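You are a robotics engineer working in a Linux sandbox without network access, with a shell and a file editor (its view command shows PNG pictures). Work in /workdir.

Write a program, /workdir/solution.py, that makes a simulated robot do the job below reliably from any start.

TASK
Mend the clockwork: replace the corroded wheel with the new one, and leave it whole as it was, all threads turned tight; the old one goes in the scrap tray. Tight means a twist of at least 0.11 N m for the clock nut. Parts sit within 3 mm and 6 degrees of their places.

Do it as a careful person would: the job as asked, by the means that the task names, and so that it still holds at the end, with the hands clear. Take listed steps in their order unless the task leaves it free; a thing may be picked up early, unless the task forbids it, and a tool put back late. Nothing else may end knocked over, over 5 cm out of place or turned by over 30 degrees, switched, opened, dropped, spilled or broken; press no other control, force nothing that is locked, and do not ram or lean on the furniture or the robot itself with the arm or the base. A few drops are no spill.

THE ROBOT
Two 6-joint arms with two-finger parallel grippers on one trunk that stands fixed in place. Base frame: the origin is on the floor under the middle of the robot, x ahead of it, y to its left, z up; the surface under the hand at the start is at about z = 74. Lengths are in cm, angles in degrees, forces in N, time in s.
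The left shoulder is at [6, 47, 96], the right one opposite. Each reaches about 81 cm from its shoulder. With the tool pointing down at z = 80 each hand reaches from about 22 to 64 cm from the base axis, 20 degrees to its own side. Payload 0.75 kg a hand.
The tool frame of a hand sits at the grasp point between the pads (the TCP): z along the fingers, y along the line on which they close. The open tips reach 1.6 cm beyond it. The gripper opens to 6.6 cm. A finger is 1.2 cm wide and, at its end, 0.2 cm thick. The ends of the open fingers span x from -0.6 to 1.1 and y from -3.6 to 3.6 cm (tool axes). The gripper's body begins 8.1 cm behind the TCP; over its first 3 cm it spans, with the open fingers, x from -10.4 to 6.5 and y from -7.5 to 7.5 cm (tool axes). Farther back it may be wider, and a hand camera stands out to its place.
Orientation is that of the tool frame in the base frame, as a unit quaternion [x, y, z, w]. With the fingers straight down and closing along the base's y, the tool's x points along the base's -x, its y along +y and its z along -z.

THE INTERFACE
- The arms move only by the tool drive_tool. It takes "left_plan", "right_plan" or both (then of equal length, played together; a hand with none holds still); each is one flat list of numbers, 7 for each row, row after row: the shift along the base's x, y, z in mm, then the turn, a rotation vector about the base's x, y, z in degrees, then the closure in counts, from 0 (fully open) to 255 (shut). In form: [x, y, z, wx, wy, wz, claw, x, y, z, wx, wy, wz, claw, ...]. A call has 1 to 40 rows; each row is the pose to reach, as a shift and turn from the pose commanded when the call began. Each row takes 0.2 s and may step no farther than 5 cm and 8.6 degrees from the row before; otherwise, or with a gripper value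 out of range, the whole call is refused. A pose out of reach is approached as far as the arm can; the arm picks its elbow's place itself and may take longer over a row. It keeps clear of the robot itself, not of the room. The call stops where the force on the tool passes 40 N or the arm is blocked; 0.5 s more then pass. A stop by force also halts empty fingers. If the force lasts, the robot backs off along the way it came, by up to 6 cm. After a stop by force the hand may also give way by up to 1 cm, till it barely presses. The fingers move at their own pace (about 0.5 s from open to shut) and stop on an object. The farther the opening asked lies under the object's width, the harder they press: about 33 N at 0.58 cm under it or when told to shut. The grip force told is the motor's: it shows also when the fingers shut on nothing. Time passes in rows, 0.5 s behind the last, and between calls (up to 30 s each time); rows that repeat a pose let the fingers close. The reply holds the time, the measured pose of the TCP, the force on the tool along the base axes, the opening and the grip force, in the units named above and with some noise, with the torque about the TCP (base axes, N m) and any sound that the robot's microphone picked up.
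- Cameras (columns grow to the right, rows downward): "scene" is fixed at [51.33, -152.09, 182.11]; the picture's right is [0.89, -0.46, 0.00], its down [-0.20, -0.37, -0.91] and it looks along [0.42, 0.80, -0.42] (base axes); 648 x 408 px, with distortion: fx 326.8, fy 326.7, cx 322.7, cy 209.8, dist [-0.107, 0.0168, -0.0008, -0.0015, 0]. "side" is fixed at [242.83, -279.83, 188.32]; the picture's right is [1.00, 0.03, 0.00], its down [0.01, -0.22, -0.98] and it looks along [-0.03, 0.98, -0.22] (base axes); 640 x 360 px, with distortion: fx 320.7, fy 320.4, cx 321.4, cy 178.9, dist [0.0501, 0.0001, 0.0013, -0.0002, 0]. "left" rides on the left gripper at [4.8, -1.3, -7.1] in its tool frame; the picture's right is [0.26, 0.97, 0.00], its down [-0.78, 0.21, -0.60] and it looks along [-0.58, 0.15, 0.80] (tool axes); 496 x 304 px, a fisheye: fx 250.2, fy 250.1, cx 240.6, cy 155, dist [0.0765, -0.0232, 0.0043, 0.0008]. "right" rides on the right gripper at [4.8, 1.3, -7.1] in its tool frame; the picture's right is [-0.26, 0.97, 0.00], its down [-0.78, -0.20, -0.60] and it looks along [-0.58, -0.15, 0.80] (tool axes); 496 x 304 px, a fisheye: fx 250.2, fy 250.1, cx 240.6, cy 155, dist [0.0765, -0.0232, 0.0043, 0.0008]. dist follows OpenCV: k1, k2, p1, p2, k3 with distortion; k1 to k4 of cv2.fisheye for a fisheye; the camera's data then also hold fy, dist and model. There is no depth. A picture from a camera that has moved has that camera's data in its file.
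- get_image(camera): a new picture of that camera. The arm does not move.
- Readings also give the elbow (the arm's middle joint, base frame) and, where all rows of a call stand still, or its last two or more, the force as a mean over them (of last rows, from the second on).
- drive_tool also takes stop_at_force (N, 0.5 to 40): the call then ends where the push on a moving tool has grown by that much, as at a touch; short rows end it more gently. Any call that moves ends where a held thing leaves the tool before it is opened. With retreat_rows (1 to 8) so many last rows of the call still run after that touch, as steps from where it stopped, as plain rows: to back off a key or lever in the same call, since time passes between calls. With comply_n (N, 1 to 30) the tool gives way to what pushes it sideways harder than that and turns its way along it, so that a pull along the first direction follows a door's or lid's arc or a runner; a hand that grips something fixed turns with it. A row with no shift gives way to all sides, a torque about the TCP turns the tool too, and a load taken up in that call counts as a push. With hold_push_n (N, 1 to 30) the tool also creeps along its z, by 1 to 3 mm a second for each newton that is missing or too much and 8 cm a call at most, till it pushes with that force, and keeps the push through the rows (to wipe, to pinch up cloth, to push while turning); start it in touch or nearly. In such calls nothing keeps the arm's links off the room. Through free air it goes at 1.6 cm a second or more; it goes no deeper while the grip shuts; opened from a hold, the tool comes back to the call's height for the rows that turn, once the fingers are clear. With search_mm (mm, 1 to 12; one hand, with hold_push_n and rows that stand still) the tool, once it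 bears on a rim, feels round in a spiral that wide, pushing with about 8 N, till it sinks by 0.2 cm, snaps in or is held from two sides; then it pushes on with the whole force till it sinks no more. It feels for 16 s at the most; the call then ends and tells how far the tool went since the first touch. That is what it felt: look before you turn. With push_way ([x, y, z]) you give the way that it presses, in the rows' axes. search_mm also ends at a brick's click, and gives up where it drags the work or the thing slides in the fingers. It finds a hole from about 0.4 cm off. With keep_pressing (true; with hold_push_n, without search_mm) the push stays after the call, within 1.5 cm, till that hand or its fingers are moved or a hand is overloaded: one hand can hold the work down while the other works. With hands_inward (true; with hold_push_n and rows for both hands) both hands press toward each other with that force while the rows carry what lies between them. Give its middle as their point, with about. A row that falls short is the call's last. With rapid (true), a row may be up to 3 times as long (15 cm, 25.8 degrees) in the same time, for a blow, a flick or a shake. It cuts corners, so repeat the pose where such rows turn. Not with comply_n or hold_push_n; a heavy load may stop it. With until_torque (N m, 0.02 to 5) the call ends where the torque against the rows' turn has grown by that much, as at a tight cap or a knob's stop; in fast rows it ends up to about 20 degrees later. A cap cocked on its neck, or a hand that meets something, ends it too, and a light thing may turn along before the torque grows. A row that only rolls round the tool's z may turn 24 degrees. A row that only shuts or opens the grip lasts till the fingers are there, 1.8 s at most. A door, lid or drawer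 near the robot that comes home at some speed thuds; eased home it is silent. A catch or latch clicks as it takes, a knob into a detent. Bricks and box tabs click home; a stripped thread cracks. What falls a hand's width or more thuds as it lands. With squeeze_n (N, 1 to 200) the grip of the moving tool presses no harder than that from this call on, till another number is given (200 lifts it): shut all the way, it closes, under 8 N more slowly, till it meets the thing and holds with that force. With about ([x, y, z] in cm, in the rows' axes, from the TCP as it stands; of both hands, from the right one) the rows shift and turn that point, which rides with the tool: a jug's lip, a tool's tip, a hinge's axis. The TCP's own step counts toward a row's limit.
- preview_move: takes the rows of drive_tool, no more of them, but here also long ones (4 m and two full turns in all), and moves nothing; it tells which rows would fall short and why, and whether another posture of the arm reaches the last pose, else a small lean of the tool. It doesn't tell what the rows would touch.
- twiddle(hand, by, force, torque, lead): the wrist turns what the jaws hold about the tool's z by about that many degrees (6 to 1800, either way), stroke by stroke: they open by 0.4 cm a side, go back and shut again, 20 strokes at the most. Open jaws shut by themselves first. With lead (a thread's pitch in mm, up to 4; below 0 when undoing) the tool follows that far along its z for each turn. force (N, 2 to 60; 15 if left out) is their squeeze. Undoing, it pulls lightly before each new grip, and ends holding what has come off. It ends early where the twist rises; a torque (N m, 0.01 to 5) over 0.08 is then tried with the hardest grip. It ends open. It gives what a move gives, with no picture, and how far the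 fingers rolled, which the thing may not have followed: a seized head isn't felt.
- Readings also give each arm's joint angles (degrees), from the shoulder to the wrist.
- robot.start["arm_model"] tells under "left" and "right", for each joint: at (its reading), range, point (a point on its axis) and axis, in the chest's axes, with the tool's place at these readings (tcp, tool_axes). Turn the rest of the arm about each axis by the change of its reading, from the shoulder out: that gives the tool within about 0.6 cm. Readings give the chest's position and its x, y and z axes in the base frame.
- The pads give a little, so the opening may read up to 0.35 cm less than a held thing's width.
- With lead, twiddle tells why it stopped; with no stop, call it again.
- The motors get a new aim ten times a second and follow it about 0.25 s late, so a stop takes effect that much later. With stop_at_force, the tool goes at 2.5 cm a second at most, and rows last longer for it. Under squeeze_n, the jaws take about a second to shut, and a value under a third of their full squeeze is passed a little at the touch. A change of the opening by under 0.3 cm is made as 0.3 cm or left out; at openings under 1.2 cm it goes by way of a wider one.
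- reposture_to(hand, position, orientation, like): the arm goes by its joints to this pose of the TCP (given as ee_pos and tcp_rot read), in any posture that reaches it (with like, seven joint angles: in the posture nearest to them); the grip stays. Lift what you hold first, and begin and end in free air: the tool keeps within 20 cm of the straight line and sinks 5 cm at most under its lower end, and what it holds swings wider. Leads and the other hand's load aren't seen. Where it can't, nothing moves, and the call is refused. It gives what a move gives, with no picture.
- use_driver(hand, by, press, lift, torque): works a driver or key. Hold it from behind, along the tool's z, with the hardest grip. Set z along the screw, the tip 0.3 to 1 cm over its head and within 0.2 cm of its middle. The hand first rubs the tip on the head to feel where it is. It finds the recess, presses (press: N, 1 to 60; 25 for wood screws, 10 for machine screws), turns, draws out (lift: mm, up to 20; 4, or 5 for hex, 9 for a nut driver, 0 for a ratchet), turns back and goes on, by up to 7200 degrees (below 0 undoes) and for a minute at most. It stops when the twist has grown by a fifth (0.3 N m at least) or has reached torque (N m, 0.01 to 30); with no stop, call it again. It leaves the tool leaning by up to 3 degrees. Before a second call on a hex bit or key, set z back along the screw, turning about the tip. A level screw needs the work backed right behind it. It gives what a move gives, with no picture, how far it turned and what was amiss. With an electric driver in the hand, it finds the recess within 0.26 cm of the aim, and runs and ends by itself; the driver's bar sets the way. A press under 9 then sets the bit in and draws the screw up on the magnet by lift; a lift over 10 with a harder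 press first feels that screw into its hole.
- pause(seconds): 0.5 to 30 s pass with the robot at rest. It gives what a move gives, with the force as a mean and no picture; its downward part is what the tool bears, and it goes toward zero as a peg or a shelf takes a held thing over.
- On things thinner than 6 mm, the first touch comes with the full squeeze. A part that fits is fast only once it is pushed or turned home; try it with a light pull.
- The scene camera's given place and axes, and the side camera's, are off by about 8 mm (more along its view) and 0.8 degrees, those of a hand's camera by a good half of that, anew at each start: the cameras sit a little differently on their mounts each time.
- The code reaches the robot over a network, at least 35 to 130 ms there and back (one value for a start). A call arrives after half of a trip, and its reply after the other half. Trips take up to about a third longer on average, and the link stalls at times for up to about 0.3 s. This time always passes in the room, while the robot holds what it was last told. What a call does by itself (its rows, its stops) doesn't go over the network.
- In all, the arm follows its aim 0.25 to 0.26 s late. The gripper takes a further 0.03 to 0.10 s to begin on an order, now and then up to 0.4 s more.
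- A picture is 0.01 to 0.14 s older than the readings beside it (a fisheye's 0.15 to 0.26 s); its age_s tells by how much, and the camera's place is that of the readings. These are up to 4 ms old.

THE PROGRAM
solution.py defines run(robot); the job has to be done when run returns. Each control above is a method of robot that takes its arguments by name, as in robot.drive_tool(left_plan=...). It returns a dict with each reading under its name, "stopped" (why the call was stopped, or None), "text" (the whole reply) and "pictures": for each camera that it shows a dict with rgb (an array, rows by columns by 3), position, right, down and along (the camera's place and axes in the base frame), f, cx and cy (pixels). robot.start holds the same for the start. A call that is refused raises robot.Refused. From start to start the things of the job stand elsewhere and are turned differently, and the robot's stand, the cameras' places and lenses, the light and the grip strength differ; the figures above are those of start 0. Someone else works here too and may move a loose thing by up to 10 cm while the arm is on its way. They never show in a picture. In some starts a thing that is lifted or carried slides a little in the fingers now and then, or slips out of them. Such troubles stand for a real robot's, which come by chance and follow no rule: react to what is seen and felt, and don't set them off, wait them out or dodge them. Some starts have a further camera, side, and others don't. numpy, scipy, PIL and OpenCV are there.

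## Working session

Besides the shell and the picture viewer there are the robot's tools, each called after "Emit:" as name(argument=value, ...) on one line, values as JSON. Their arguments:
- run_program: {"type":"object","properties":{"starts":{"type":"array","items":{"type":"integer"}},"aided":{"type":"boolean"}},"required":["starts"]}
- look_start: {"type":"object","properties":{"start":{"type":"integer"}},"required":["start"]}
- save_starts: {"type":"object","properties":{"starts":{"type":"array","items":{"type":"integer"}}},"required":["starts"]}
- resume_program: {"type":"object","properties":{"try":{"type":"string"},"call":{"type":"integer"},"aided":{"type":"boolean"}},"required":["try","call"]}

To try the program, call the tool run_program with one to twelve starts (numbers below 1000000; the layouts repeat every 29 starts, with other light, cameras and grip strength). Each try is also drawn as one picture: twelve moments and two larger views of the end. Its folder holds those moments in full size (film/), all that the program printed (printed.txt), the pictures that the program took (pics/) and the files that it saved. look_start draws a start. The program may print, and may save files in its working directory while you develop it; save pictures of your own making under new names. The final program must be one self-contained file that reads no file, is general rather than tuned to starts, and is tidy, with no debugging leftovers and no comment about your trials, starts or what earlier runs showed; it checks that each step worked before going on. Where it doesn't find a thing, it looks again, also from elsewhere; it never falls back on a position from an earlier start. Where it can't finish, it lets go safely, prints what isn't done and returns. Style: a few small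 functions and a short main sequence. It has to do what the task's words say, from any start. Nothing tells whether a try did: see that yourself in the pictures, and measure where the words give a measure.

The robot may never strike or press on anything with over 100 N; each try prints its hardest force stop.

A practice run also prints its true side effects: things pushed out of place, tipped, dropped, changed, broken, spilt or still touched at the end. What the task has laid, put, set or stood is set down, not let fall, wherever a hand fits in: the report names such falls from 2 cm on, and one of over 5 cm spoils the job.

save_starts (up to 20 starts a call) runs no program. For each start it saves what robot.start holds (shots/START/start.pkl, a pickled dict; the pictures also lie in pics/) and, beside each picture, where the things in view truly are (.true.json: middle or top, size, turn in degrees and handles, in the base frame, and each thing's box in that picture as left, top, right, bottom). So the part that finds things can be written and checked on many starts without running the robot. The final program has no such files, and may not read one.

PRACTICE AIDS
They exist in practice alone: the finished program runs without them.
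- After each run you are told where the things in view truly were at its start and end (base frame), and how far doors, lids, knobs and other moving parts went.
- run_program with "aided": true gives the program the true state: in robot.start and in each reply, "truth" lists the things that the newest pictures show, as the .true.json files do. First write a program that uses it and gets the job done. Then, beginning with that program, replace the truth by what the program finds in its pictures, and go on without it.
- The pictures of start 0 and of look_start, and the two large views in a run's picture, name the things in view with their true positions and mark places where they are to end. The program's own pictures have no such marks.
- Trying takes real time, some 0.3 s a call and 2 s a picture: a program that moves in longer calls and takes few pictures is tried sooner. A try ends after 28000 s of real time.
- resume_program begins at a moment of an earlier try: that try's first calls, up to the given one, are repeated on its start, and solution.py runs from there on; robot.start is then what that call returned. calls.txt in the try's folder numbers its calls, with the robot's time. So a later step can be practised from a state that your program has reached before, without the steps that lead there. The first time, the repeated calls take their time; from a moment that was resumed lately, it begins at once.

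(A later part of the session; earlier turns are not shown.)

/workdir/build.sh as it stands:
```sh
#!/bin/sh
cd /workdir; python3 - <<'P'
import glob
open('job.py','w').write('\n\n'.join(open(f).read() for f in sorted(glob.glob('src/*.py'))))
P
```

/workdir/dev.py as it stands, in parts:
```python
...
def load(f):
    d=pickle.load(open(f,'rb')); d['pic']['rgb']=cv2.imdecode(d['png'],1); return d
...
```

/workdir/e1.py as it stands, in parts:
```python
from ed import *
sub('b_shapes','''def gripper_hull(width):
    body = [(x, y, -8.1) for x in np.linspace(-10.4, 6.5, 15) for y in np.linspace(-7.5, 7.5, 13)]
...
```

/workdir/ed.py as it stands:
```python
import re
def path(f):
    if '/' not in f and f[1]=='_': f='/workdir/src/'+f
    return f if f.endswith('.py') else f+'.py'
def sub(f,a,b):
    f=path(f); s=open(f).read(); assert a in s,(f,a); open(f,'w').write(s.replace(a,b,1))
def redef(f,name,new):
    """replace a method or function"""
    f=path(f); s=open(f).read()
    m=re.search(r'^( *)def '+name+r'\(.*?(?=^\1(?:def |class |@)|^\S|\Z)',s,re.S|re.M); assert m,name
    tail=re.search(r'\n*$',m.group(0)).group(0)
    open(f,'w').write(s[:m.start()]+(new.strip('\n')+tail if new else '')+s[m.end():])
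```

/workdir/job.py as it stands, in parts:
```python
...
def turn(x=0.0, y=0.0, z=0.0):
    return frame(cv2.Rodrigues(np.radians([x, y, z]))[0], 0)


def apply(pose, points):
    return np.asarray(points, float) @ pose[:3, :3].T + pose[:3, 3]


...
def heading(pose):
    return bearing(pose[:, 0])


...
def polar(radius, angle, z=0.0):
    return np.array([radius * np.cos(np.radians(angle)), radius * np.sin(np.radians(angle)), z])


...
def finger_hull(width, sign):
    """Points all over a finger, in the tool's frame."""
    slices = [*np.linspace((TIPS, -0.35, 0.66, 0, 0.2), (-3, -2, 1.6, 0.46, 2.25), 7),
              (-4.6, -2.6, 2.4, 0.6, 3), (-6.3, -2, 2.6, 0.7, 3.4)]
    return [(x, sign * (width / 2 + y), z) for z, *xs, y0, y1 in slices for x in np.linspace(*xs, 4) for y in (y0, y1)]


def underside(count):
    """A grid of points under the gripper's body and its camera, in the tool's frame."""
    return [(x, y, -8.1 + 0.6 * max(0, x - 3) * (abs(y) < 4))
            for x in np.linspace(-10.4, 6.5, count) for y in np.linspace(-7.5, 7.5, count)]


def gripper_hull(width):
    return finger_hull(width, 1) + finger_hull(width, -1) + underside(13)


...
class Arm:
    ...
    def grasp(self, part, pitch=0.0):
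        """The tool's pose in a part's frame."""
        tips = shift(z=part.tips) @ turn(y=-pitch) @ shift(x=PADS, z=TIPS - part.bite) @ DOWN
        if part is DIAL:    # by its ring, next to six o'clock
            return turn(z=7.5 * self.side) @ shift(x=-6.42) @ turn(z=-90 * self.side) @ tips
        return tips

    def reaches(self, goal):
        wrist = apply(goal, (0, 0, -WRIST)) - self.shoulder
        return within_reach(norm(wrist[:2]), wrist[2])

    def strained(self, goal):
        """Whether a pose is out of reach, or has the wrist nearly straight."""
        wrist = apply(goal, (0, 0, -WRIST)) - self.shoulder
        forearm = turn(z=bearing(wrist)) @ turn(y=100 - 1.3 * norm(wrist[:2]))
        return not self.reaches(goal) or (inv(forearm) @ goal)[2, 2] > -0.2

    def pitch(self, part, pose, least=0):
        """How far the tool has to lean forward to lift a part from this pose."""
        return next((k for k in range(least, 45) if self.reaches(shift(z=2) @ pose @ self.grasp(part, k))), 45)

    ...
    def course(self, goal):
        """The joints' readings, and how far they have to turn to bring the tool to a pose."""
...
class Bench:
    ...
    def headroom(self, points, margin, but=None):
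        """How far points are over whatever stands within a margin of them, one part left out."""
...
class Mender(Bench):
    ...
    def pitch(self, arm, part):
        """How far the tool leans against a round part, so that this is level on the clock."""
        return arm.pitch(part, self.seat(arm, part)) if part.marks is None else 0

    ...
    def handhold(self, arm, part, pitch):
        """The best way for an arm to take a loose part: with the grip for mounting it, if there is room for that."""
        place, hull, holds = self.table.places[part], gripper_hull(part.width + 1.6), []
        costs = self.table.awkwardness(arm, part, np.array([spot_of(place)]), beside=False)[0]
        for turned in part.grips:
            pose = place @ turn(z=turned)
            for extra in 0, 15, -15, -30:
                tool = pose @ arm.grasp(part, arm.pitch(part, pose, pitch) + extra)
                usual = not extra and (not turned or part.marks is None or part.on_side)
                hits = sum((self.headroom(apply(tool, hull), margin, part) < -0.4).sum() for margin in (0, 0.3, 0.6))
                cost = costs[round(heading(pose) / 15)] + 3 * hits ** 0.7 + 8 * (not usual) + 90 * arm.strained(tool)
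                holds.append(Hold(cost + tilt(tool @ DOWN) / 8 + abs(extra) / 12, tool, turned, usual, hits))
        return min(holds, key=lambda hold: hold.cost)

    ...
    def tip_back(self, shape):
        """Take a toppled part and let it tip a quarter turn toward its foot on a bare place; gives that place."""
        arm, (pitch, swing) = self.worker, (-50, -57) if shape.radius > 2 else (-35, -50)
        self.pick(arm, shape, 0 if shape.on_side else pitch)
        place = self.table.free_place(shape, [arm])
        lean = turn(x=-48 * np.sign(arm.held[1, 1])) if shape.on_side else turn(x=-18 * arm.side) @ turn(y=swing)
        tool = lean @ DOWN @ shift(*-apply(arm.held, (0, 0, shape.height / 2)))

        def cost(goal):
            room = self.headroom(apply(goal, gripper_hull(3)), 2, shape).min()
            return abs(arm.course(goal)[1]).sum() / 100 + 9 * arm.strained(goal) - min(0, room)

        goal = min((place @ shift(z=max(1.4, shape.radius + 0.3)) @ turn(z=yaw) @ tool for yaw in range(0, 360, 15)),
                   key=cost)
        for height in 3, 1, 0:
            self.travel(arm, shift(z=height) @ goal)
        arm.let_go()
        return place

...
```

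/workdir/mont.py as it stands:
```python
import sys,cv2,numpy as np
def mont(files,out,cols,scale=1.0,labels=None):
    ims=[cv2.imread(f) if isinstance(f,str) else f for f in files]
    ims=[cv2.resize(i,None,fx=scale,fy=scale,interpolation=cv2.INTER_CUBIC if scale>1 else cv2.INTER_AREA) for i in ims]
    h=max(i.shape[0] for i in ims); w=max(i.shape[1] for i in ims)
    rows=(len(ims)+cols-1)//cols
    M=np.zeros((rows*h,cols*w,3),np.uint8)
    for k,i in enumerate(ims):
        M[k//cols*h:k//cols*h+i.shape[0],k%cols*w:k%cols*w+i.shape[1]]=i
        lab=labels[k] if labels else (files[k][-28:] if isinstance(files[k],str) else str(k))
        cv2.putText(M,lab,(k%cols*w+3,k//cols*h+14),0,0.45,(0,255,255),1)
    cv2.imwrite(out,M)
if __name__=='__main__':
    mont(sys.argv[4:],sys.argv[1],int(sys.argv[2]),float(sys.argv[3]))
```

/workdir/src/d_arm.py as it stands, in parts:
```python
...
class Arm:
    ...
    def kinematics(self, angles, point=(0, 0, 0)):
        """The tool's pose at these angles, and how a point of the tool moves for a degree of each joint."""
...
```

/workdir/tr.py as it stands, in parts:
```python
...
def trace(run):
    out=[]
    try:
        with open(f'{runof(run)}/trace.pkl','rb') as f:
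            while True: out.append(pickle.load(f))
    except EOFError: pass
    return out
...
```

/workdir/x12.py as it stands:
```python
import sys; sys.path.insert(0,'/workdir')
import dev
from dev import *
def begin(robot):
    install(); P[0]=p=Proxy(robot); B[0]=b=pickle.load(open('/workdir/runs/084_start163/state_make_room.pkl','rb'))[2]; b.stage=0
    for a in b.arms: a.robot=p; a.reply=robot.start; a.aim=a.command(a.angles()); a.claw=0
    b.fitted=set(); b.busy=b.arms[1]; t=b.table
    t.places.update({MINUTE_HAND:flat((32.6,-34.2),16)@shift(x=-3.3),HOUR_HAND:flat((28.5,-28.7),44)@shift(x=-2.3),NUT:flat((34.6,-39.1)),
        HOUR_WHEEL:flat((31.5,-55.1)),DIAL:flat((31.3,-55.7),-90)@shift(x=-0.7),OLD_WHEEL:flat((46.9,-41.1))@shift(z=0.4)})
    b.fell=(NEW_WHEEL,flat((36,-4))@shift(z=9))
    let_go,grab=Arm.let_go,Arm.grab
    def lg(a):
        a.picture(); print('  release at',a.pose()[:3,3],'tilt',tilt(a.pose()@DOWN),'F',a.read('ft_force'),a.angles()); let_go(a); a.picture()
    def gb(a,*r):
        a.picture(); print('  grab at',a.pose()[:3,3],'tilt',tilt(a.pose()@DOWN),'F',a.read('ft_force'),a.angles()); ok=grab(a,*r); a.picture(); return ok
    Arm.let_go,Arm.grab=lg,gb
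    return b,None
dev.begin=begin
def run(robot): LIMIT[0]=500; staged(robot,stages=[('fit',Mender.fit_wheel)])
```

```bash
cd /workdir && python3 - <<'E'
from ed import *
sub('g_work','''            pose = place @ turn(z=turned)
            for extra in 0, 15, -15, -30:
                tool = pose @ arm.grasp(part, arm.pitch(part, pose, pitch) + extra)
''','''            pose = place @ turn(z=turned)
            lean = arm.pitch(part, pose, pitch)
            awkward = costs[round(heading(pose) / 15)] + (lean - pitch) * (pitch < 0)
            for extra in 0, 15, -15, -30:
                tool = pose @ arm.grasp(part, lean + extra)
''')
sub('g_work','''cost = costs[round(heading(pose) / 15)] + 3 * hits''','''cost = awkward + 3 * hits''')
E
./build.sh; awk 'length>120' job.py; cp x12.py solution.py
```

```text
(no output)
```

Emit:
resume_program(try="081_start163", call=533, aided=true)

```text
start 163: the program ran to its end; ended at 1018 s after 351 calls; force stops 0; side effects: none; picture: runs/086_start163/film.png
truly, at the start (base frame, cm): clock movement middle [42.7, -14.1, 80.8], turned -65.0 degrees; hour wheel middle [42.7, -14.1, 83.3], turned -65.0 degrees; new wheel middle [39.9, 6.8, 74.9], turned 134.0 degrees; dial ring middle [43.4, -13.8, 83.2], turned -65.0 degrees; minute hand middle [45.7, -12.7, 85.8], turned -65.0 degrees; hour hand middle [44.8, -13.1, 84.7], turned -65.0 degrees; clock nut middle [42.7, -14.1, 87.1], turned -65.0 degrees; corroded wheel middle [38.8, -12.7, 81.7], turned -65.0 degrees; scrap tray top [47.0, -41.0, 74.4], turned -90.0 degrees; scrap tray middle [47.0, -41.0, 75.2], turned -90.0 degrees; leaflet middle [69.7, -34.8, 87.3], turned -93.0 degrees
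truly, at the end (base frame, cm): 
done None Trouble('the new wheel could not be taken') lost ['new wheel'] calls 351 pics 40 real 343
```

```bash
cd /workdir && cp old/solution_081.py solution.py; d=$(ls -d runs/*_start163 | tail -1); echo $d; grep -E 'STATE|truth new|HUNT|HOLD|release|grab|>>' $d/log.txt | cut -c1-200 | head -70
```

```text
runs/086_start163
      truth new wheel [34.2, 0.4, 74.9] yaw 47 tilt 180 z [74.0, 75.7]
  release at [36.56 -3.96 94.93] tilt 1.8479585547619322 F [0.3, 0.1, -2.0] [53.8 38.5 52.4  0.7 92.  24. ]
=== STATE lost1_new_wheel t=627.5 calls 5
  [2] HUNT new wheel#0 0.89 [34.07  0.69 74.06] yaw 0 tilt 0 (12s) truth [34.2, 0.4, 74.9] yaw 47 tilt 180 z [74.0, 75.7]
  [5] HUNT new wheel#0 0.80 [34.08  0.41 74.3 ] yaw -0 tilt 0 (2s) truth [34.2, 0.4, 74.9] yaw 47 tilt 180 z [74.0, 75.7]
  HOLD right new wheel#0 hits 0 cost 15.1 turned 150 usual False tilt 35
  grab at [33.25  1.16 76.39] tilt 35.03904380117973 F [1.8, 4.3, -1.9] [ 71.1  62.   51.1 -33.5  79.7 -70.2]
    grip grab<take<pick 5.88 26.1 N at [33.22  1.19 76.37] F [1.2, 4.0, -1.0]
      truth new wheel [34.1, 0.5, 74.9] yaw 47 tilt 178 z [73.9, 75.8]
      truth new wheel [34.3, 1.6, 75.1] yaw -44 tilt 154 z [72.8, 77.4]
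  release at [34.03  1.86 76.71] tilt 9.050636242579959 F [-0.5, -0.1, 7.7] [58.9 67.4 32.6  2.2 90.2 -3.6]
      truth new wheel [34.5, 2.0, 74.9] yaw -42 tilt 180 z [74.0, 75.7]
   >> drive_tool right hand out of reach, approached as far as the arm can: row 6 (row 6: the arm would meet the robot's body; short by 0.9 cm and 0.0 degrees)
  HOLD right new wheel#0 hits 0 cost 15.4 turned 105 usual False tilt 35
   >> drive_tool right hand out of reach, approached as far as the arm can: row 2 (row 2: the arm would meet the robot's body; short by 1.6 cm and 0.0 degrees)
   >> drive_tool right hand out of reach, approached as far as the arm can: row 2 (row 2: the arm would meet the robot's body; short by 2.1 cm and 0.0 degrees)
   >> drive_tool right hand out of reach, approached as far as the arm can: row 2 (row 2: the arm would meet the robot's body; short by 2.0 cm and 0.0 degrees)
   >> drive_tool right hand out of reach, approached as far as the arm can: row 2 (row 2: the arm would meet the robot's body; short by 2.0 cm and 0.0 degrees)
   >> drive_tool right hand out of reach, approached as far as the arm can: row 2 (row 2: the arm would meet the robot's body; short by 2.0 cm and 0.0 degrees)
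   >> drive_tool right hand out of reach, approached as far as the arm can: row 2 (row 2: the arm would meet the robot's body; short by 2.0 cm and 0.0 degrees)
   >> drive_tool right hand out of reach, approached as far as the arm can: row 2 (row 2: the arm would meet the robot's body; short by 2.0 cm and 0.0 degrees)
   >> drive_tool right hand out of reach, approached as far as the arm can: row 2 (row 2: the arm would meet the robot's body; short by 2.0 cm and 0.0 degrees)
   >> drive_tool right hand out of reach, approached as far as the arm can: row 2 (row 2: the arm would meet the robot's body; short by 2.0 cm and 0.0 degrees)
   >> drive_tool right hand out of reach, approached as far as the arm can: row 2 (row 2: the arm would meet the robot's body; short by 2.0 cm and 0.0 degrees)
   >> drive_tool right hand out of reach, approached as far as the arm can: row 2 (row 2: the arm would meet the robot's body; short by 2.0 cm and 0.0 degrees)
   >> drive_tool right hand out of reach, approached as far as the arm can: row 2 (row 2: the arm would meet the robot's body; short by 2.1 cm and 0.0 degrees)
  grab at [33.45  2.43 76.08] tilt 35.158729552874114 F [-1.0, -1.2, -0.4] [ 71.7  57.9  60.3 -37.9  67.3 -78.2]
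    grip grab<take<pick 5.88 26.1 N at [33.52  2.37 76.07] F [-0.8, 1.1, 0.0]
      truth new wheel [34.5, 1.9, 74.9] yaw -42 tilt 180 z [74.0, 75.7]
      truth new wheel [34.2, 1.7, 75.1] yaw 216 tilt 154 z [72.6, 77.6]
  release at [34.01  2.02 76.41] tilt 8.976638728435153 F [-3.2, -5.4, 7.2] [59.1 67.8 32.3  1.6 89.9 -3.7]
      truth new wheel [34.5, 2.1, 74.9] yaw 214 tilt 180 z [74.0, 75.7]
   >> drive_tool right hand out of reach, approached as far as the arm can: row 6 (row 6: the arm would meet the robot's body; short by 0.9 cm and 0.0 degrees)
  HOLD right new wheel#0 hits 0 cost 15.4 turned 105 usual False tilt 35
   >> drive_tool right hand out of reach, approached as far as the arm can: row 2 (row 2: the arm would meet the robot's body; short by 1.6 cm and 0.0 degrees)
   >> drive_tool right hand out of reach, approached as far as the arm can: row 2 (row 2: the arm would meet the robot's body; short by 2.1 cm and 1.0 degrees)
   >> drive_tool right hand out of reach, approached as far as the arm can: row 2 (row 2: the arm would meet the robot's body; short by 1.9 cm and 1.0 degrees)
   >> drive_tool right hand out of reach, approached as far as the arm can: row 2 (row 2: the arm would meet the robot's body; short by 2.0 cm and 1.0 degrees)
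   >> drive_tool right hand out of reach, approached as far as the arm can: row 2 (row 2: the arm would meet the robot's body; short by 2.0 cm and 1.0 degrees)
   >> drive_tool right hand out of reach, approached as far as the arm can: row 2 (row 2: the arm would meet the robot's body; short by 2.0 cm and 1.0 degrees)
   >> drive_tool right hand out of reach, approached as far as the arm can: row 2 (row 2: the arm would meet the robot's body; short by 2.0 cm and 1.0 degrees)
   >> drive_tool right hand out of reach, approached as far as the arm can: row 2 (row 2: the arm would meet the robot's body; short by 1.9 cm and 1.0 degrees)
   >> drive_tool right hand out of reach, approached as far as the arm can: row 2 (row 2: the arm would meet the robot's body; short by 2.0 cm and 1.0 degrees)
   >> drive_tool right hand out of reach, approached as far as the arm can: row 2 (row 2: the arm would meet the robot's body; short by 2.0 cm and 1.0 degrees)
   >> drive_tool right hand out of reach, approached as far as the arm can: row 2 (row 2: the arm would meet the robot's body; short by 2.0 cm and 1.0 degrees)
   >> drive_tool right hand out of reach, approached as far as the arm can: row 2 (row 2: the arm would meet the robot's body; short by 2.0 cm and 1.0 degrees)
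  grab at [33.44  2.59 76.15] tilt 35.24213042331464 F [0.0, 2.0, -0.6] [ 71.8  57.7  60.6 -38.2  66.7 -77.1]
    grip grab<take<pick 5.92 26.5 N at [33.47  2.56 76.14] F [-0.3, 0.7, 4.4]
      truth new wheel [34.5, 2.0, 74.9] yaw 214 tilt 180 z [74.0, 75.7]
      truth new wheel [34.3, 1.3, 75.1] yaw 106 tilt 154 z [72.5, 77.7]
  release at [34.05  1.7  76.56] tilt 9.159171396250409 F [-4.2, -7.2, 5.6] [59.2 67.  33.7  0.9 89.6 -3. ]
      truth new wheel [34.5, 1.8, 74.9] yaw 109 tilt 180 z [74.0, 75.7]
   >> drive_tool right hand out of reach, approached as far as the arm can: row 6 (row 6: the arm would meet the robot's body; short by 0.7 cm and 0.0 degrees)
  HOLD right new wheel#0 hits 0 cost 15.4 turned 105 usual False tilt 35
   >> drive_tool right hand out of reach, approached as far as the arm can: row 2 (row 2: the arm would meet the robot's body; short by 1.6 cm and 0.0 degrees)
   >> drive_tool right hand out of reach, approached as far as the arm can: row 2 (row 2: the arm would meet the robot's body; short by 2.0 cm and 0.0 degrees)
   >> drive_tool right hand out of reach, approached as far as the arm can: row 2 (row 2: the arm would meet the robot's body; short by 2.2 cm and 0.0 degrees)
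   >> drive_tool right hand out of reach, approached as far as the arm can: row 2 (row 2: the arm would meet the robot's body; short by 2.0 cm and 0.0 degrees)
   >> drive_tool right hand out of reach, approached as far as the arm can: row 2 (row 2: the arm would meet the robot's body; short by 2.0 cm and 0.0 degrees)
   >> drive_tool right hand out of reach, approached as far as the arm can: row 2 (row 2: the arm would meet the robot's body; short by 2.1 cm and 0.0 degrees)
   >> drive_tool right hand out of reach, approached as far as the arm can: row 2 (row 2: the arm would meet the robot's body; short by 2.1 cm and 0.0 degrees)
   >> drive_tool right hand out of reach, approached as far as the arm can: row 2 (row 2: the arm would meet the robot's body; short by 2.1 cm and 0.0 degrees)
   >> drive_tool right hand out of reach, approached as far as the arm can: row 2 (row 2: the arm would meet the robot's body; short by 1.9 cm and 0.0 degrees)
   >> drive_tool right hand out of reach, approached as far as the arm can: row 2 (row 2: the arm would meet the robot's body; short by 2.1 cm and 0.0 degrees)
   >> drive_tool right hand out of reach, approached as far as the arm can: row 2 (row 2: the arm would meet the robot's body; short by 2.1 cm and 0.0 degrees)
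   >> drive_tool right hand out of reach, approached as far as the arm can: row 2 (row 2: the arm would meet the robot's body; short by 2.0 cm and 0.0 degrees)
  grab at [33.3   2.49 76.17] tilt 35.194888519642966 F [-1.9, -6.6, 1.3] [ 71.9  57.6  60.7 -37.9  67.1 -77.1]
    grip grab<take<pick 5.94 26.1 N at [33.29  2.52 76.14] F [-0.1, -4.8, 2.3]
      truth new wheel [34.5, 1.9, 74.9] yaw 109 tilt 180 z [74.0, 75.7]
      truth new wheel [34.5, 1.6, 75.1] yaw 7 tilt 160 z [72.8, 77.3]
```

```bash
cd /workdir && python3 - <<'E'
from ed import *
sub('g_work','(-50, -57) if shape.radius > 2','(-44, -62) if shape.radius > 2')
E
./build.sh; awk 'length>120' job.py; cp x12.py solution.py
```

```text
(no output)
```

Emit:
resume_program(try="081_start163", call=533, aided=true)

```text
start 163: the program ran to its end; ended at 885 s after 188 calls; force stops 0; side effects: none; picture: runs/087_start163/film.png
truly, at the start (base frame, cm): clock movement middle [42.7, -14.1, 80.8], turned -65.0 degrees; hour wheel middle [42.7, -14.1, 83.3], turned -65.0 degrees; new wheel middle [39.9, 6.8, 74.9], turned 134.0 degrees; dial ring middle [43.4, -13.8, 83.2], turned -65.0 degrees; minute hand middle [45.7, -12.7, 85.8], turned -65.0 degrees; hour hand middle [44.8, -13.1, 84.7], turned -65.0 degrees; clock nut middle [42.7, -14.1, 87.1], turned -65.0 degrees; corroded wheel middle [38.8, -12.7, 81.7], turned -65.0 degrees; scrap tray top [47.0, -41.0, 74.4], turned -90.0 degrees; scrap tray middle [47.0, -41.0, 75.2], turned -90.0 degrees; leaflet middle [69.7, -34.8, 87.3], turned -93.0 degrees
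truly, at the end (base frame, cm): clock movement middle [42.7, -14.1, 80.8], turned -65.0 degrees; hour wheel middle [31.5, -55.1, 75.8], turned -116.0 degrees; new wheel middle [38.8, -12.7, 81.7], turned -77.0 degrees; dial ring middle [31.3, -55.7, 74.4], turned -180.0 degrees; minute hand middle [32.6, -34.2, 74.5], turned -74.0 degrees; hour hand middle [28.5, -28.7, 74.5], turned -46.0 degrees; clock nut middle [34.6, -39.1, 74.7], turned -38.0 degrees; corroded wheel middle [46.9, -41.1, 75.3], turned -45.0 degrees; scrap tray top [47.0, -41.0, 74.4], turned -90.0 degrees; scrap tray middle [47.0, -41.0, 75.2], turned -90.0 degrees; leaflet middle [69.7, -34.8, 87.3], turned -93.0 degrees; leaflet middle [69.1, 19.5, 87.3], turned 90.0 degrees
done fit  lost ['new wheel'] calls 188 pics 29 real 232
```

```bash
cd /workdir && cp old/solution_081.py solution.py; d=$(ls -d runs/*_start163 | tail -1); echo $d; grep -E 'STATE|truth new|HUNT|HOLD|release|grab|>>' $d/log.txt | grep -v "meet the robot" | cut -c1-170 | head -50
```

```text
runs/087_start163
      truth new wheel [34.2, 0.4, 74.9] yaw 47 tilt 180 z [74.0, 75.7]
  release at [36.56 -3.96 94.93] tilt 1.8479585547619322 F [0.3, 0.1, -2.0] [53.8 38.5 52.4  0.7 92.  24. ]
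=== STATE lost1_new_wheel t=627.5 calls 5
  [2] HUNT new wheel#0 0.94 [34.03  0.68 74.09] yaw 0 tilt 1 (12s) truth [34.2, 0.4, 74.9] yaw 47 tilt 180 z [74.0, 75.7]
  [5] HUNT new wheel#0 0.78 [34.09  0.4  74.31] yaw 0 tilt 1 (2s) truth [34.2, 0.4, 74.9] yaw 47 tilt 180 z [74.0, 75.7]
  HOLD right new wheel#0 hits 0 cost 7.0 turned 150 usual True tilt 44
  grab at [33.12  1.2  76.27] tilt 44.61873518600392 F [1.6, 5.6, -1.0] [ 73.8  66.4  46.7 -41.6  85.2 -68. ]
    grip grab<take<pick 5.88 26.4 N at [33.18  1.14 76.2 ] F [0.0, 4.5, 0.1]
      truth new wheel [34.0, 0.9, 80.1] yaw 46 tilt 178 z [79.1, 81.2]
   >> drive_tool the right wrist leant on something, up to 8 N
      truth new wheel [34.9, 1.8, 79.4] yaw 134 tilt 74 z [75.2, 83.7]
  release at [32.99  2.5  79.7 ] tilt 63.771820947270285 F [-0.4, -5.0, 3.2] [ 78.9  57.3  70.4 -69.9  72.4 141.9]
   >> drive_tool the right wrist leant on something, up to 8 N
   >> drive_tool the right wrist leant on something, up to 6 N
   >> drive_tool the right wrist leant on something, up to 7 N
      truth new wheel [30.9, 4.0, 74.9] yaw 93 tilt 0 z [74.0, 75.7]
  [14] HUNT new wheel 0.91 [30.79  3.92 74.21] yaw -0 tilt 1 (11s) truth [30.9, 4.0, 74.9] yaw 93 tilt 0 z [74.0, 75.7]
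  [17] HUNT new wheel 0.93 [30.78  3.85 74.37] yaw -0 tilt 0 (2s) truth [30.9, 4.0, 74.9] yaw 93 tilt 0 z [74.0, 75.7]
=== STATE fit_new_wheel t=828.1 calls 135
  HOLD right new wheel hits 0 cost 0.1 turned 60 usual True tilt 0
  grab at [30.91  4.48 76.38] tilt 0.7609901985302305 F [0.6, 0.8, 2.1] [63.1 58.6 50.5  1.7 71.4  0.8]
    grip grab<take<pick 1.45 26.1 N at [30.92  4.39 76.13] F [0.6, 3.0, 3.3]
      truth new wheel [31.0, 3.9, 74.9] yaw 93 tilt 0 z [74.0, 75.7]
      truth new wheel [30.6, 4.0, 79.4] yaw 92 tilt 1 z [78.5, 80.4]
      truth new wheel [38.5, -12.6, 89.9] yaw 14 tilt 1 z [89.0, 90.8]
      truth new wheel [38.8, -12.7, 84.1] yaw 13 tilt 1 z [83.2, 85.0]
      truth new wheel [38.8, -12.7, 81.7] yaw 13 tilt 1 z [80.8, 82.6]
  release at [ 39.02 -12.43  82.85] tilt 0.8374340055737284 F [-1.6, -2.2, 6.3] [45.5 33.2 86.1  0.9 61.  62.6]
      truth new wheel [38.8, -12.7, 81.7] yaw 13 tilt 0 z [80.8, 82.5]
=== STATE fit t=885.0 calls 188
```

```bash
cd /workdir && grep -n -B12 -A6 'leant on something, up to 8' runs/087_start163/log.txt | cut -c1-170 | head -60; ls runs/087_start163 runs/087_start163/film; cat tr.py dv.py
```

```text
26-   >> drive_tool right hand out of reach, approached as far as the arm can: row 1 (row 1: the arm would meet the robot's body; short by 1.6 cm and 2.0 degrees)
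27-   >> drive_tool right hand out of reach, approached as far as the arm can: row 2 (row 2: the arm would meet the robot's body; short by 2.9 cm and 0.0 degrees)
28-   >> drive_tool right hand out of reach, approached as far as the arm can: row 2 (row 2: the arm would meet the robot's body; short by 3.0 cm and 0.0 degrees)
29-   >> drive_tool right hand out of reach, approached as far as the arm can: row 2 (row 2: the arm would meet the robot's body; short by 3.1 cm and 0.0 degrees)
30-    servo take<pick<tip_back 12 calls ok None err [ 1.07 -0.73 -6.05 -0.34  0.35 -0.11]
31-    slide reach<take<pick 36 calls left 0.04 err [-0.07  0.08 -0.04  1.37 -0.09 -0.53] z/F 0.00/-1 -0.40/2 -0.76/2 -1.34/0 -1.32/2 -1.66/-3 -1.80/-1 -1.99/-1 -2.16/0 -
32-    servo reach<take<pick 0 calls ok None err [-0.07  0.08 -0.04  1.37 -0.09 -0.53]
33-  grab at [33.12  1.2  76.27] tilt 44.61873518600392 F [1.6, 5.6, -1.0] [ 73.8  66.4  46.7 -41.6  85.2 -68. ]
34-    grip grab<take<pick 5.88 26.4 N at [33.18  1.14 76.2 ] F [0.0, 4.5, 0.1]
35-      truth new wheel [34.0, 0.9, 80.1] yaw 46 tilt 178 z [79.1, 81.2]
36-  [11] search see_load<look<pick score 0.94 at [33.61  1.37 79.45] yaw 149
37-  [11] fit settle<see_load<look share 0.80 at [33.55  1.28 79.37] yaw 150.3 tilt 1.0 moved [-0.06 -0.06 -0.07 -0.93  0.17  0.9 ]
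38:   >> drive_tool the right wrist leant on something, up to 8 N
39:   >> drive_tool right hand out of reach, approached as far as the arm can: row 1 (row 1: the arm would meet the robot's body; short by 0.6 cm and 1.0 degrees) | the r
40-      truth new wheel [34.9, 1.8, 79.4] yaw 134 tilt 74 z [75.2, 83.7]
41-  release at [32.99  2.5  79.7 ] tilt 63.771820947270285 F [-0.4, -5.0, 3.2] [ 78.9  57.3  70.4 -69.9  72.4 141.9]
42:   >> drive_tool the right wrist leant on something, up to 8 N
43-   >> drive_tool the right wrist leant on something, up to 6 N
44-   >> drive_tool the right wrist leant on something, up to 7 N
45-      truth new wheel [30.9, 4.0, 74.9] yaw 93 tilt 0 z [74.0, 75.7]
46-  [14] HUNT new wheel 0.91 [30.79  3.92 74.21] yaw -0 tilt 1 (11s) truth [30.9, 4.0, 74.9] yaw 93 tilt 0 z [74.0, 75.7]
47-  [17] HUNT new wheel 0.93 [30.78  3.85 74.37] yaw -0 tilt 0 (2s) truth [30.9, 4.0, 74.9] yaw 93 tilt 0 z [74.0, 75.7]
48-=== STATE fit_new_wheel t=828.1 calls 135
runs/087_start163:
calls.txt
film
film.png
fits.pkl
hunts.pkl
log.txt
pics
printed.txt
snap_000.pkl
snap_001.pkl
snap_002.pkl
snap_003.pkl
snap_004.pkl
snap_005.pkl
snap_006.pkl
snap_007.pkl
snap_008.pkl
snap_009.pkl
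snap_010.pkl
snap_011.pkl
snap_012.pkl
snap_013.pkl
snap_014.pkl
snap_015.pkl
snap_016.pkl
snap_017.pkl
snap_018.pkl
snap_019.pkl
snap_020.pkl
snap_021.pkl
snap_022.pkl
snap_023.pkl
snap_024.pkl
snap_025.pkl
snap_026.pkl
snap_027.pkl
snap_028.pkl
solution.py
state_fit.pkl
state_fit_new_wheel.pkl
state_lost1_new_wheel.pkl
trace.pkl

runs/087_start163/film:
00_622s.png
01_662s.png
02_662s.png
03_697s.png
04_735s.png
05_735s.png
06_776s.png
07_776s.png
08_819s.png
09_862s.png
10_862s.png
11_885s.png
"""tr.py RUN from to [arm]"""
import sys,pickle
from dv import runof,np
def trace(run):
    out=[]
    try:
        with open(f'{runof(run)}/trace.pkl','rb') as f:
            while True: out.append(pickle.load(f))
    except EOFError: pass
    return out
if __name__=='__main__':
    arm='right'
    for n,k,kw,who,rep,slack in trace(sys.argv[1]):
        arm='left' if 'left_plan' in kw else 'right' if 'right_plan' in kw else arm
        if int(sys.argv[2])<=n<=int(sys.argv[3]) and k!='get_image':
            p=np.reshape(kw.get(arm+'_plan',[0]*7),(-1,7))
            print(n,who[:26],arm[0],len(p),np.round(p[-1],1).tolist(),'->',rep[arm+'_ee_pos'],rep[arm+'_joint angles'] if 'j' in sys.argv else '','F',rep[arm+'_ft_force'],'T',rep[arm+'_wrist_torque'],'w',rep[arm+'_gripper_width'],rep[arm+'_grip_force'],(rep['stopped'] or '')[:30])
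"""dv.py RUN cols scale n...  draws the fits of those pictures (n or n:k for k-th fit)"""
import sys,pickle,glob
from dev import *
from mont import mont
def fits(run):
    out=[]
    try:
        with open(f'{run}/fits.pkl','rb') as f:
            while True: out.append(pickle.load(f))
    except (EOFError,FileNotFoundError): pass
    return out
def draw(v,outline,T,im,sc,col=(0,0,255),hid=None):
    _,px,_=v.trace(outline,T)
    ok=v.shows(px) if hid is None else ~hid[np.clip(px[:,1].round().astype(int),0,303),np.clip(px[:,0].round().astype(int),0,495)]
    for p,o in zip(px,ok):
        if o: cv2.circle(im,tuple(int(x) for x in ((p+.5)*sc-.5)*16),int(10+3*sc),col,-1,cv2.LINE_AA,4)
def runof(r): return r if '/' in r else (glob.glob(f'/workdir/runs/{int(r.split("_")[0]):03d}_start{r.split("_")[1]}') if '_' in r else glob.glob(f'/workdir/runs/{int(r):03d}_*'))[0]
if __name__=='__main__':
    run=runof(sys.argv[1]); cols=int(sys.argv[2]); sc=float(sys.argv[3]); F=fits(run); ims=[]; labs=[]; crop='c' in sys.argv; plain='p' in sys.argv
    for a in sys.argv[4:]:
        if a in 'cp': continue
        for n in (range(int(a.split('-')[0]),int(a.split('-')[1])+1) if '-' in a else [int(a)]):
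            d=load(f'{run}/snap_{n:03d}.pkl'); v=view_of(d); im=cv2.resize(d['pic']['rgb'][...,::-1],None,fx=sc,fy=sc,interpolation=cv2.INTER_CUBIC)
            last={}
            for f in F:
                if f[1]==n and 'mount' not in f[0]: last[f[0]]=f
            if not plain:
              for f,col in zip(last.values(),((0,0,255),(255,0,255),(0,255,0),(255,255,0))): draw(v,f[2],f[4],im,sc,col,np.unpackbits(f[5]).reshape(304,496)>0)
            if crop: im=im[:int(220*sc),int(130*sc):int(350*sc)]
            ims.append(im); labs.append(f"{n} {d['tag'].split('<',1)[-1]}")
    mont(ims,'/workdir/v/m1.png',cols,1,labs)
```

View /workdir/runs/087_start163/film.png

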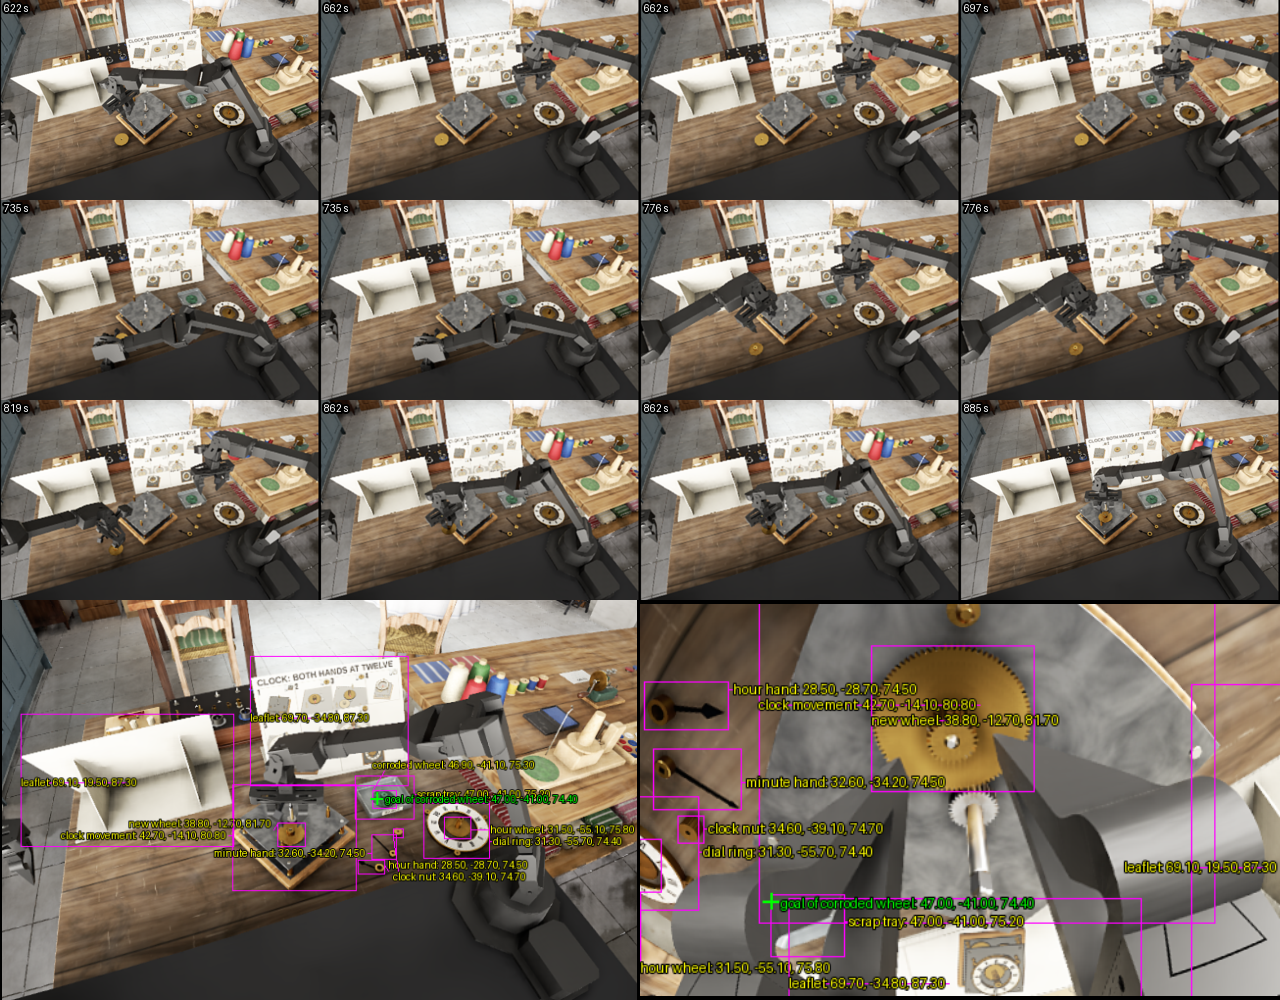

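```bash
cd /workdir && sed -n '38,44p' runs/087_start163/log.txt | cut -c1-300; python3 - <<'E'
from tr import *
for n,k,kw,who,rep,slack in trace('87_163'):
    if k!='get_image' and ('tip_back' in who and 'take' not in who or 'let_go' in who and n>20 and n<110):
        p=np.reshape(kw.get('right_plan',[0]*7),(-1,7))
        print(n,who[:30],len(p),np.round(p[-1],1).tolist(),rep['clock'],rep['right_ee_pos'],rep['right_joint angles'],rep['right_ft_force'],'LEANT' if 'leant' in rep.get('text','') else '')
E
python3 -c "
import pickle;d=pickle.load(open('shots/0/start.pkl','rb'));m=d['arm_model']['right'];print(m['range'])" 2>/dev/null || ls shots
```

```text
   >> drive_tool the right wrist leant on something, up to 8 N
   >> drive_tool right hand out of reach, approached as far as the arm can: row 1 (row 1: the arm would meet the robot's body; short by 0.6 cm and 1.0 degrees) | the right wrist leant on something, up to 8 N
      truth new wheel [34.9, 1.8, 79.4] yaw 134 tilt 74 z [75.2, 83.7]
  release at [32.99  2.5  79.7 ] tilt 63.771820947270285 F [-0.4, -5.0, 3.2] [ 78.9  57.3  70.4 -69.9  72.4 141.9]
   >> drive_tool the right wrist leant on something, up to 8 N
   >> drive_tool the right wrist leant on something, up to 6 N
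   >> drive_tool the right wrist leant on something, up to 7 N
103 drive<grip<let_go 3 [0.0, 0.0, 0.0, 0.0, 0.0, 0.0, 0.0] 764.5 [33.79, 1.51, 79.98] [78.8, 57.3, 0.0, 70.4, -69.8, 72.4, 141.9] [0.0, -0.3, 0.3] LEANT
104 drive<move<let_go 3 [-27.7, 1.8, 22.1, 0.5, 0.1, -0.1, 0.0] 765.6 [30.65, 1.94, 80.9] [82.3, 55.7, 0.0, 71.7, -68.2, 74.8, 141.9] [1.0, 4.5, -2.1] LEANT
[[-175.0, 175.0], [-104.0, 70.0], [0.0, 0.0], [2.0, 178.0], [-175.0, 175.0], [-105.0, 126.0], [-175.0, 175.0]]
```

View /workdir/runs/087_start163/film/04_735s.png

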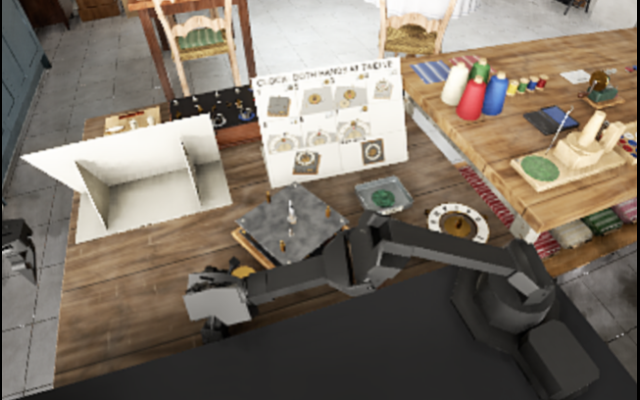

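```bash
cd /workdir && python3 - <<'E'
import pickle,numpy as np
from dev import *
b=pickle.load(open('runs/084_start163/state_make_room.pkl','rb'))[2]
a=b.arms[1]
for ang in ([78.9,57.3,70.4,-69.9,72.4,141.9],[82.3,55.7,71.7,-68.2,74.8,141.9],[73.8,66.4,46.7,-41.6,85.2,-68.],[71.7,57.9,60.3,-37.9,67.3,-78.2]):
    T=a.kinematics(np.array(ang)+a.offsets)[0]
    print([np.round(apply(T,(0,0,-z)),1) for z in (0,10,20)], 'cam',np.round(apply(T,(6.5,0,-7)),1))
print(a.pivots, a.offsets)
E
grep -l 'leant' runs/*/log.txt | tail -20; grep -c 'leant' runs/0[6-8]*/calls.txt | grep -v ':0' | head; head -3 runs/081_start163/calls.txt
```

```text
[array([33. ,  2.5, 79.7]), array([24. ,  3.4, 84.1]), array([15.1,  4.3, 88.6])] cam [24.3  5.8 77.4]
[array([29.9,  2.9, 80.6]), array([21. ,  3.7, 85.1]), array([12. ,  4.5, 89.5])] cam [21.2  6.  78.3]
[array([33.1,  1.2, 76.2]), array([27.1,  4.8, 83.3]), array([21. ,  8.4, 90.5])] cam [33.   1.5 85.8]
[array([33.5,  2.4, 76.1]), array([27.9,  4. , 84.2]), array([22.3,  5.5, 92.4])] cam [34.7  2.2 85.5]
[[  6.   -46.99  91.2 ]
 [  6.   -46.99  96.01]
 [ 12.3  -45.14 125.88]
 [ 31.36 -39.54 128.19]
 [ 40.89 -36.74 129.34]
 [ 40.68 -36.8  118.87]] [ 1.    0.22  0.28 -1.31 -1.61  3.4 ]
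runs/087_start163/log.txt
1 3.0 s drive_tool
2 4.2 s drive_tool
3 6.1 s drive_tool
```

View /workdir/start0/pics/000_scene.png

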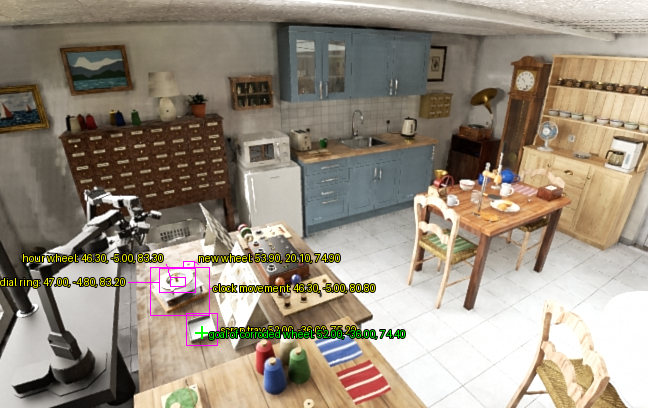

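```bash
cd /workdir && python3 - <<'E'
from ed import *
sub('d_arm','''"""Whether a pose is out of reach, or has the wrist nearly straight."""''','''"""Whether a pose is out of reach, or has the wrist nearly straight or low by the robot's trunk."""''')
sub('d_arm','''return not self.reaches(goal) or (inv(forearm) @ goal)[2, 2] > -0.2''','''return not self.reaches(goal) or (inv(forearm) @ goal)[2, 2] > -0.2 or wrist[0] < 18 and wrist[2] < -2''')
sub('b_shapes','''    return finger_hull(width, 1) + finger_hull(width, -1) + underside(13)
''','''    wrist = [polar(4.5, angle, z) for angle in range(0, 360, 45) for z in (-14, -18, -22)]
    return finger_hull(width, 1) + finger_hull(width, -1) + underside(13) + wrist
''')
sub('g_work','''            room = self.headroom(apply(goal, gripper_hull(3)), 2, shape).min()
            return abs(arm.course(goal)[1]).sum() / 100 + 9 * arm.strained(goal) - min(0, room)
''','''            hits = (self.headroom(apply(goal, gripper_hull(shape.width + 1)), 2, shape) < 0).sum()
            return abs(arm.course(goal)[1]).sum() / 100 + 90 * arm.strained(goal) + hits
''')
E
./build.sh; awk 'length>120' job.py; grep -n gripper_hull job.py; cp x12.py solution.py
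```

```text
179:def gripper_hull(width):
1038:            hull = apply(arm.reachable(pose), gripper_hull(6.6))
1156:        place, hull, holds = self.table.places[part], gripper_hull(part.width + 1.6), []
1509:            hits = (self.headroom(apply(goal, gripper_hull(shape.width + 1)), 2, shape) < 0).sum()
```

Emit:
resume_program(try="081_start163", call=533, aided=true)

```text
start 163: the program ran to its end; ended at 932 s after 258 calls; force stops 0; side effects: none; picture: runs/088_start163/film.png
truly, at the start (base frame, cm): clock movement middle [42.7, -14.1, 80.8], turned -65.0 degrees; hour wheel middle [42.7, -14.1, 83.3], turned -65.0 degrees; new wheel middle [39.9, 6.8, 74.9], turned 134.0 degrees; dial ring middle [43.4, -13.8, 83.2], turned -65.0 degrees; minute hand middle [45.7, -12.7, 85.8], turned -65.0 degrees; hour hand middle [44.8, -13.1, 84.7], turned -65.0 degrees; clock nut middle [42.7, -14.1, 87.1], turned -65.0 degrees; corroded wheel middle [38.8, -12.7, 81.7], turned -65.0 degrees; scrap tray top [47.0, -41.0, 74.4], turned -90.0 degrees; scrap tray middle [47.0, -41.0, 75.2], turned -90.0 degrees; leaflet middle [69.7, -34.8, 87.3], turned -93.0 degrees
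truly, at the end (base frame, cm): clock movement middle [42.7, -14.1, 80.8], turned -65.0 degrees; hour wheel middle [31.5, -55.1, 75.8], turned -116.0 degrees; new wheel middle [34.6, 1.9, 74.9], turned 137.0 degrees; dial ring middle [31.3, -55.7, 74.4], turned -180.0 degrees; minute hand middle [32.6, -34.2, 74.5], turned -74.0 degrees; hour hand middle [28.5, -28.7, 74.5], turned -46.0 degrees; clock nut middle [34.6, -39.1, 74.7], turned -38.0 degrees; corroded wheel middle [46.9, -41.1, 75.3], turned -45.0 degrees; scrap tray top [47.0, -41.0, 74.4], turned -90.0 degrees; leaflet middle [69.1, 19.5, 87.3], turned 90.0 degrees
done None Trouble('the new wheel could not be taken') lost ['new wheel'] calls 258 pics 40 real 288
```

```bash
cd /workdir && cp old/solution_081.py solution.py; d=$(ls -d runs/*_start163 | tail -1); echo $d; grep -c "meet the robot" $d/log.txt; grep -E 'STATE|truth new|HUNT|HOLD|release|grab|>>' $d/log.txt | grep -v "meet the robot" | cut -c1-170 | head -40
```

```text
runs/088_start163
0
      truth new wheel [34.2, 0.4, 74.9] yaw 47 tilt 180 z [74.0, 75.7]
  release at [36.56 -3.96 94.93] tilt 1.8479585547619322 F [0.3, 0.1, -2.0] [53.8 38.5 52.4  0.7 92.  24. ]
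=== STATE lost1_new_wheel t=627.5 calls 5
  [2] HUNT new wheel#0 0.89 [34.06  0.69 74.09] yaw -0 tilt 1 (13s) truth [34.2, 0.4, 74.9] yaw 47 tilt 180 z [74.0, 75.7]
  [5] HUNT new wheel#0 0.78 [34.07  0.41 74.31] yaw -0 tilt 1 (2s) truth [34.2, 0.4, 74.9] yaw 47 tilt 180 z [74.0, 75.7]
  HOLD right new wheel#0 hits 0 cost 14.4 turned 150 usual False tilt 29
  grab at [33.21  1.28 76.45] tilt 29.093305616372813 F [-2.5, -7.1, 1.4] [ 69.5  60.2  52.4 -28.1  77.2 -72.8]
    grip grab<take<pick 5.88 25.5 N at [33.21  1.38 76.43] F [-1.1, -1.5, 3.9]
      truth new wheel [34.2, 0.6, 74.9] yaw 46 tilt 179 z [74.0, 75.8]
      truth new wheel [33.9, 1.3, 75.1] yaw -45 tilt 160 z [73.0, 77.1]
  release at [33.86  1.8  76.82] tilt 9.272275257513902 F [-3.4, -5.8, 6.3] [58.9 66.9 33.5  2.3 90.  -3.5]
  HOLD right new wheel#0 hits 0 cost 14.4 turned 90 usual False tilt 29
  grab at [33.06  2.29 76.36] tilt 29.308234387481104 F [1.8, 5.0, -0.4] [ 70.   62.6  47.6 -28.   79.4 -74.4]
    grip grab<take<pick 6.03 26.4 N at [33.15  2.27 76.34] F [1.3, 5.8, 1.7]
      truth new wheel [34.1, 1.5, 74.9] yaw -43 tilt 180 z [74.0, 75.7]
      truth new wheel [34.4, 1.7, 75.1] yaw 228 tilt 160 z [73.0, 77.1]
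  release at [34.33  2.12 76.71] tilt 7.854266409701004 F [-1.0, -0.4, 4.8] [58.7 66.8 33.7  2.3 88.4 -4.3]
  HOLD right new wheel#0 hits 0 cost 14.4 turned 90 usual False tilt 29
  grab at [33.52  2.82 76.57] tilt 28.92293191437306 F [-2.1, -7.2, 1.2] [ 69.7  63.5  45.3 -27.8  79.6 -75. ]
    grip grab<take<pick 5.88 26.1 N at [33.5   3.08 76.56] F [1.3, 3.3, 0.1]
      truth new wheel [34.7, 2.3, 74.9] yaw 227 tilt 179 z [74.0, 75.8]
      truth new wheel [33.8, 1.6, 75.1] yaw 136 tilt 159 z [73.0, 77.1]
  release at [33.74  2.14 76.95] tilt 8.402870269041447 F [1.5, 0.7, 6.0] [59.5 66.5 34.   1.4 89.1 -3.6]
  HOLD right new wheel#0 hits 0 cost 14.4 turned 90 usual False tilt 29
      truth new wheel [34.0, 1.9, 74.9] yaw 138 tilt 180 z [74.0, 75.7]
  grab at [33.21  2.86 76.5 ] tilt 28.530856751870306 F [3.9, 8.9, -2.4] [ 69.9  62.8  46.7 -27.6  78.7 -74. ]
    grip grab<take<pick 6.03 26.5 N at [33.21  2.72 76.44] F [1.6, 5.8, -0.3]
      truth new wheel [34.1, 2.0, 74.9] yaw 138 tilt 180 z [74.0, 75.7]
      truth new wheel [34.2, 1.1, 74.9] yaw 48 tilt 178 z [73.9, 75.9]
  release at [34.19  1.69 76.65] tilt 8.814482827096825 F [1.1, 2.2, 4.6] [59.  66.7 34.2  1.1 89.2 -2.7]
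      truth new wheel [34.2, 1.0, 74.9] yaw 48 tilt 180 z [74.0, 75.7]
  HOLD right new wheel#0 hits 0 cost 14.4 turned 90 usual False tilt 29
  grab at [33.1   1.8  76.32] tilt 29.12189531218073 F [0.0, -0.4, -0.1] [ 69.8  61.4  50.3 -28.1  77.9 -73.7]
    grip grab<take<pick 5.9 25.9 N at [33.03  1.8  76.31] F [0.4, 3.5, 1.7]
      truth new wheel [34.1, 1.6, 75.1] yaw -43 tilt 159 z [73.0, 77.1]
  release at [34.01  2.22 76.76] tilt 8.139502030666614 F [0.2, -0.1, 4.9] [59.  67.  33.3  2.2 88.9 -4. ]
      truth new wheel [34.3, 2.0, 74.9] yaw -43 tilt 180 z [74.0, 75.7]
  HOLD right new wheel#0 hits 0 cost 14.4 turned 90 usual False tilt 29
  grab at [33.46  2.62 76.44] tilt 29.04920871343173 F [2.1, 7.2, -2.4] [ 69.7  64.   44.5 -27.7  80.8 -76. ]
    grip grab<take<pick 6.03 25.7 N at [33.5   2.53 76.39] F [1.4, 3.4, -0.5]
```

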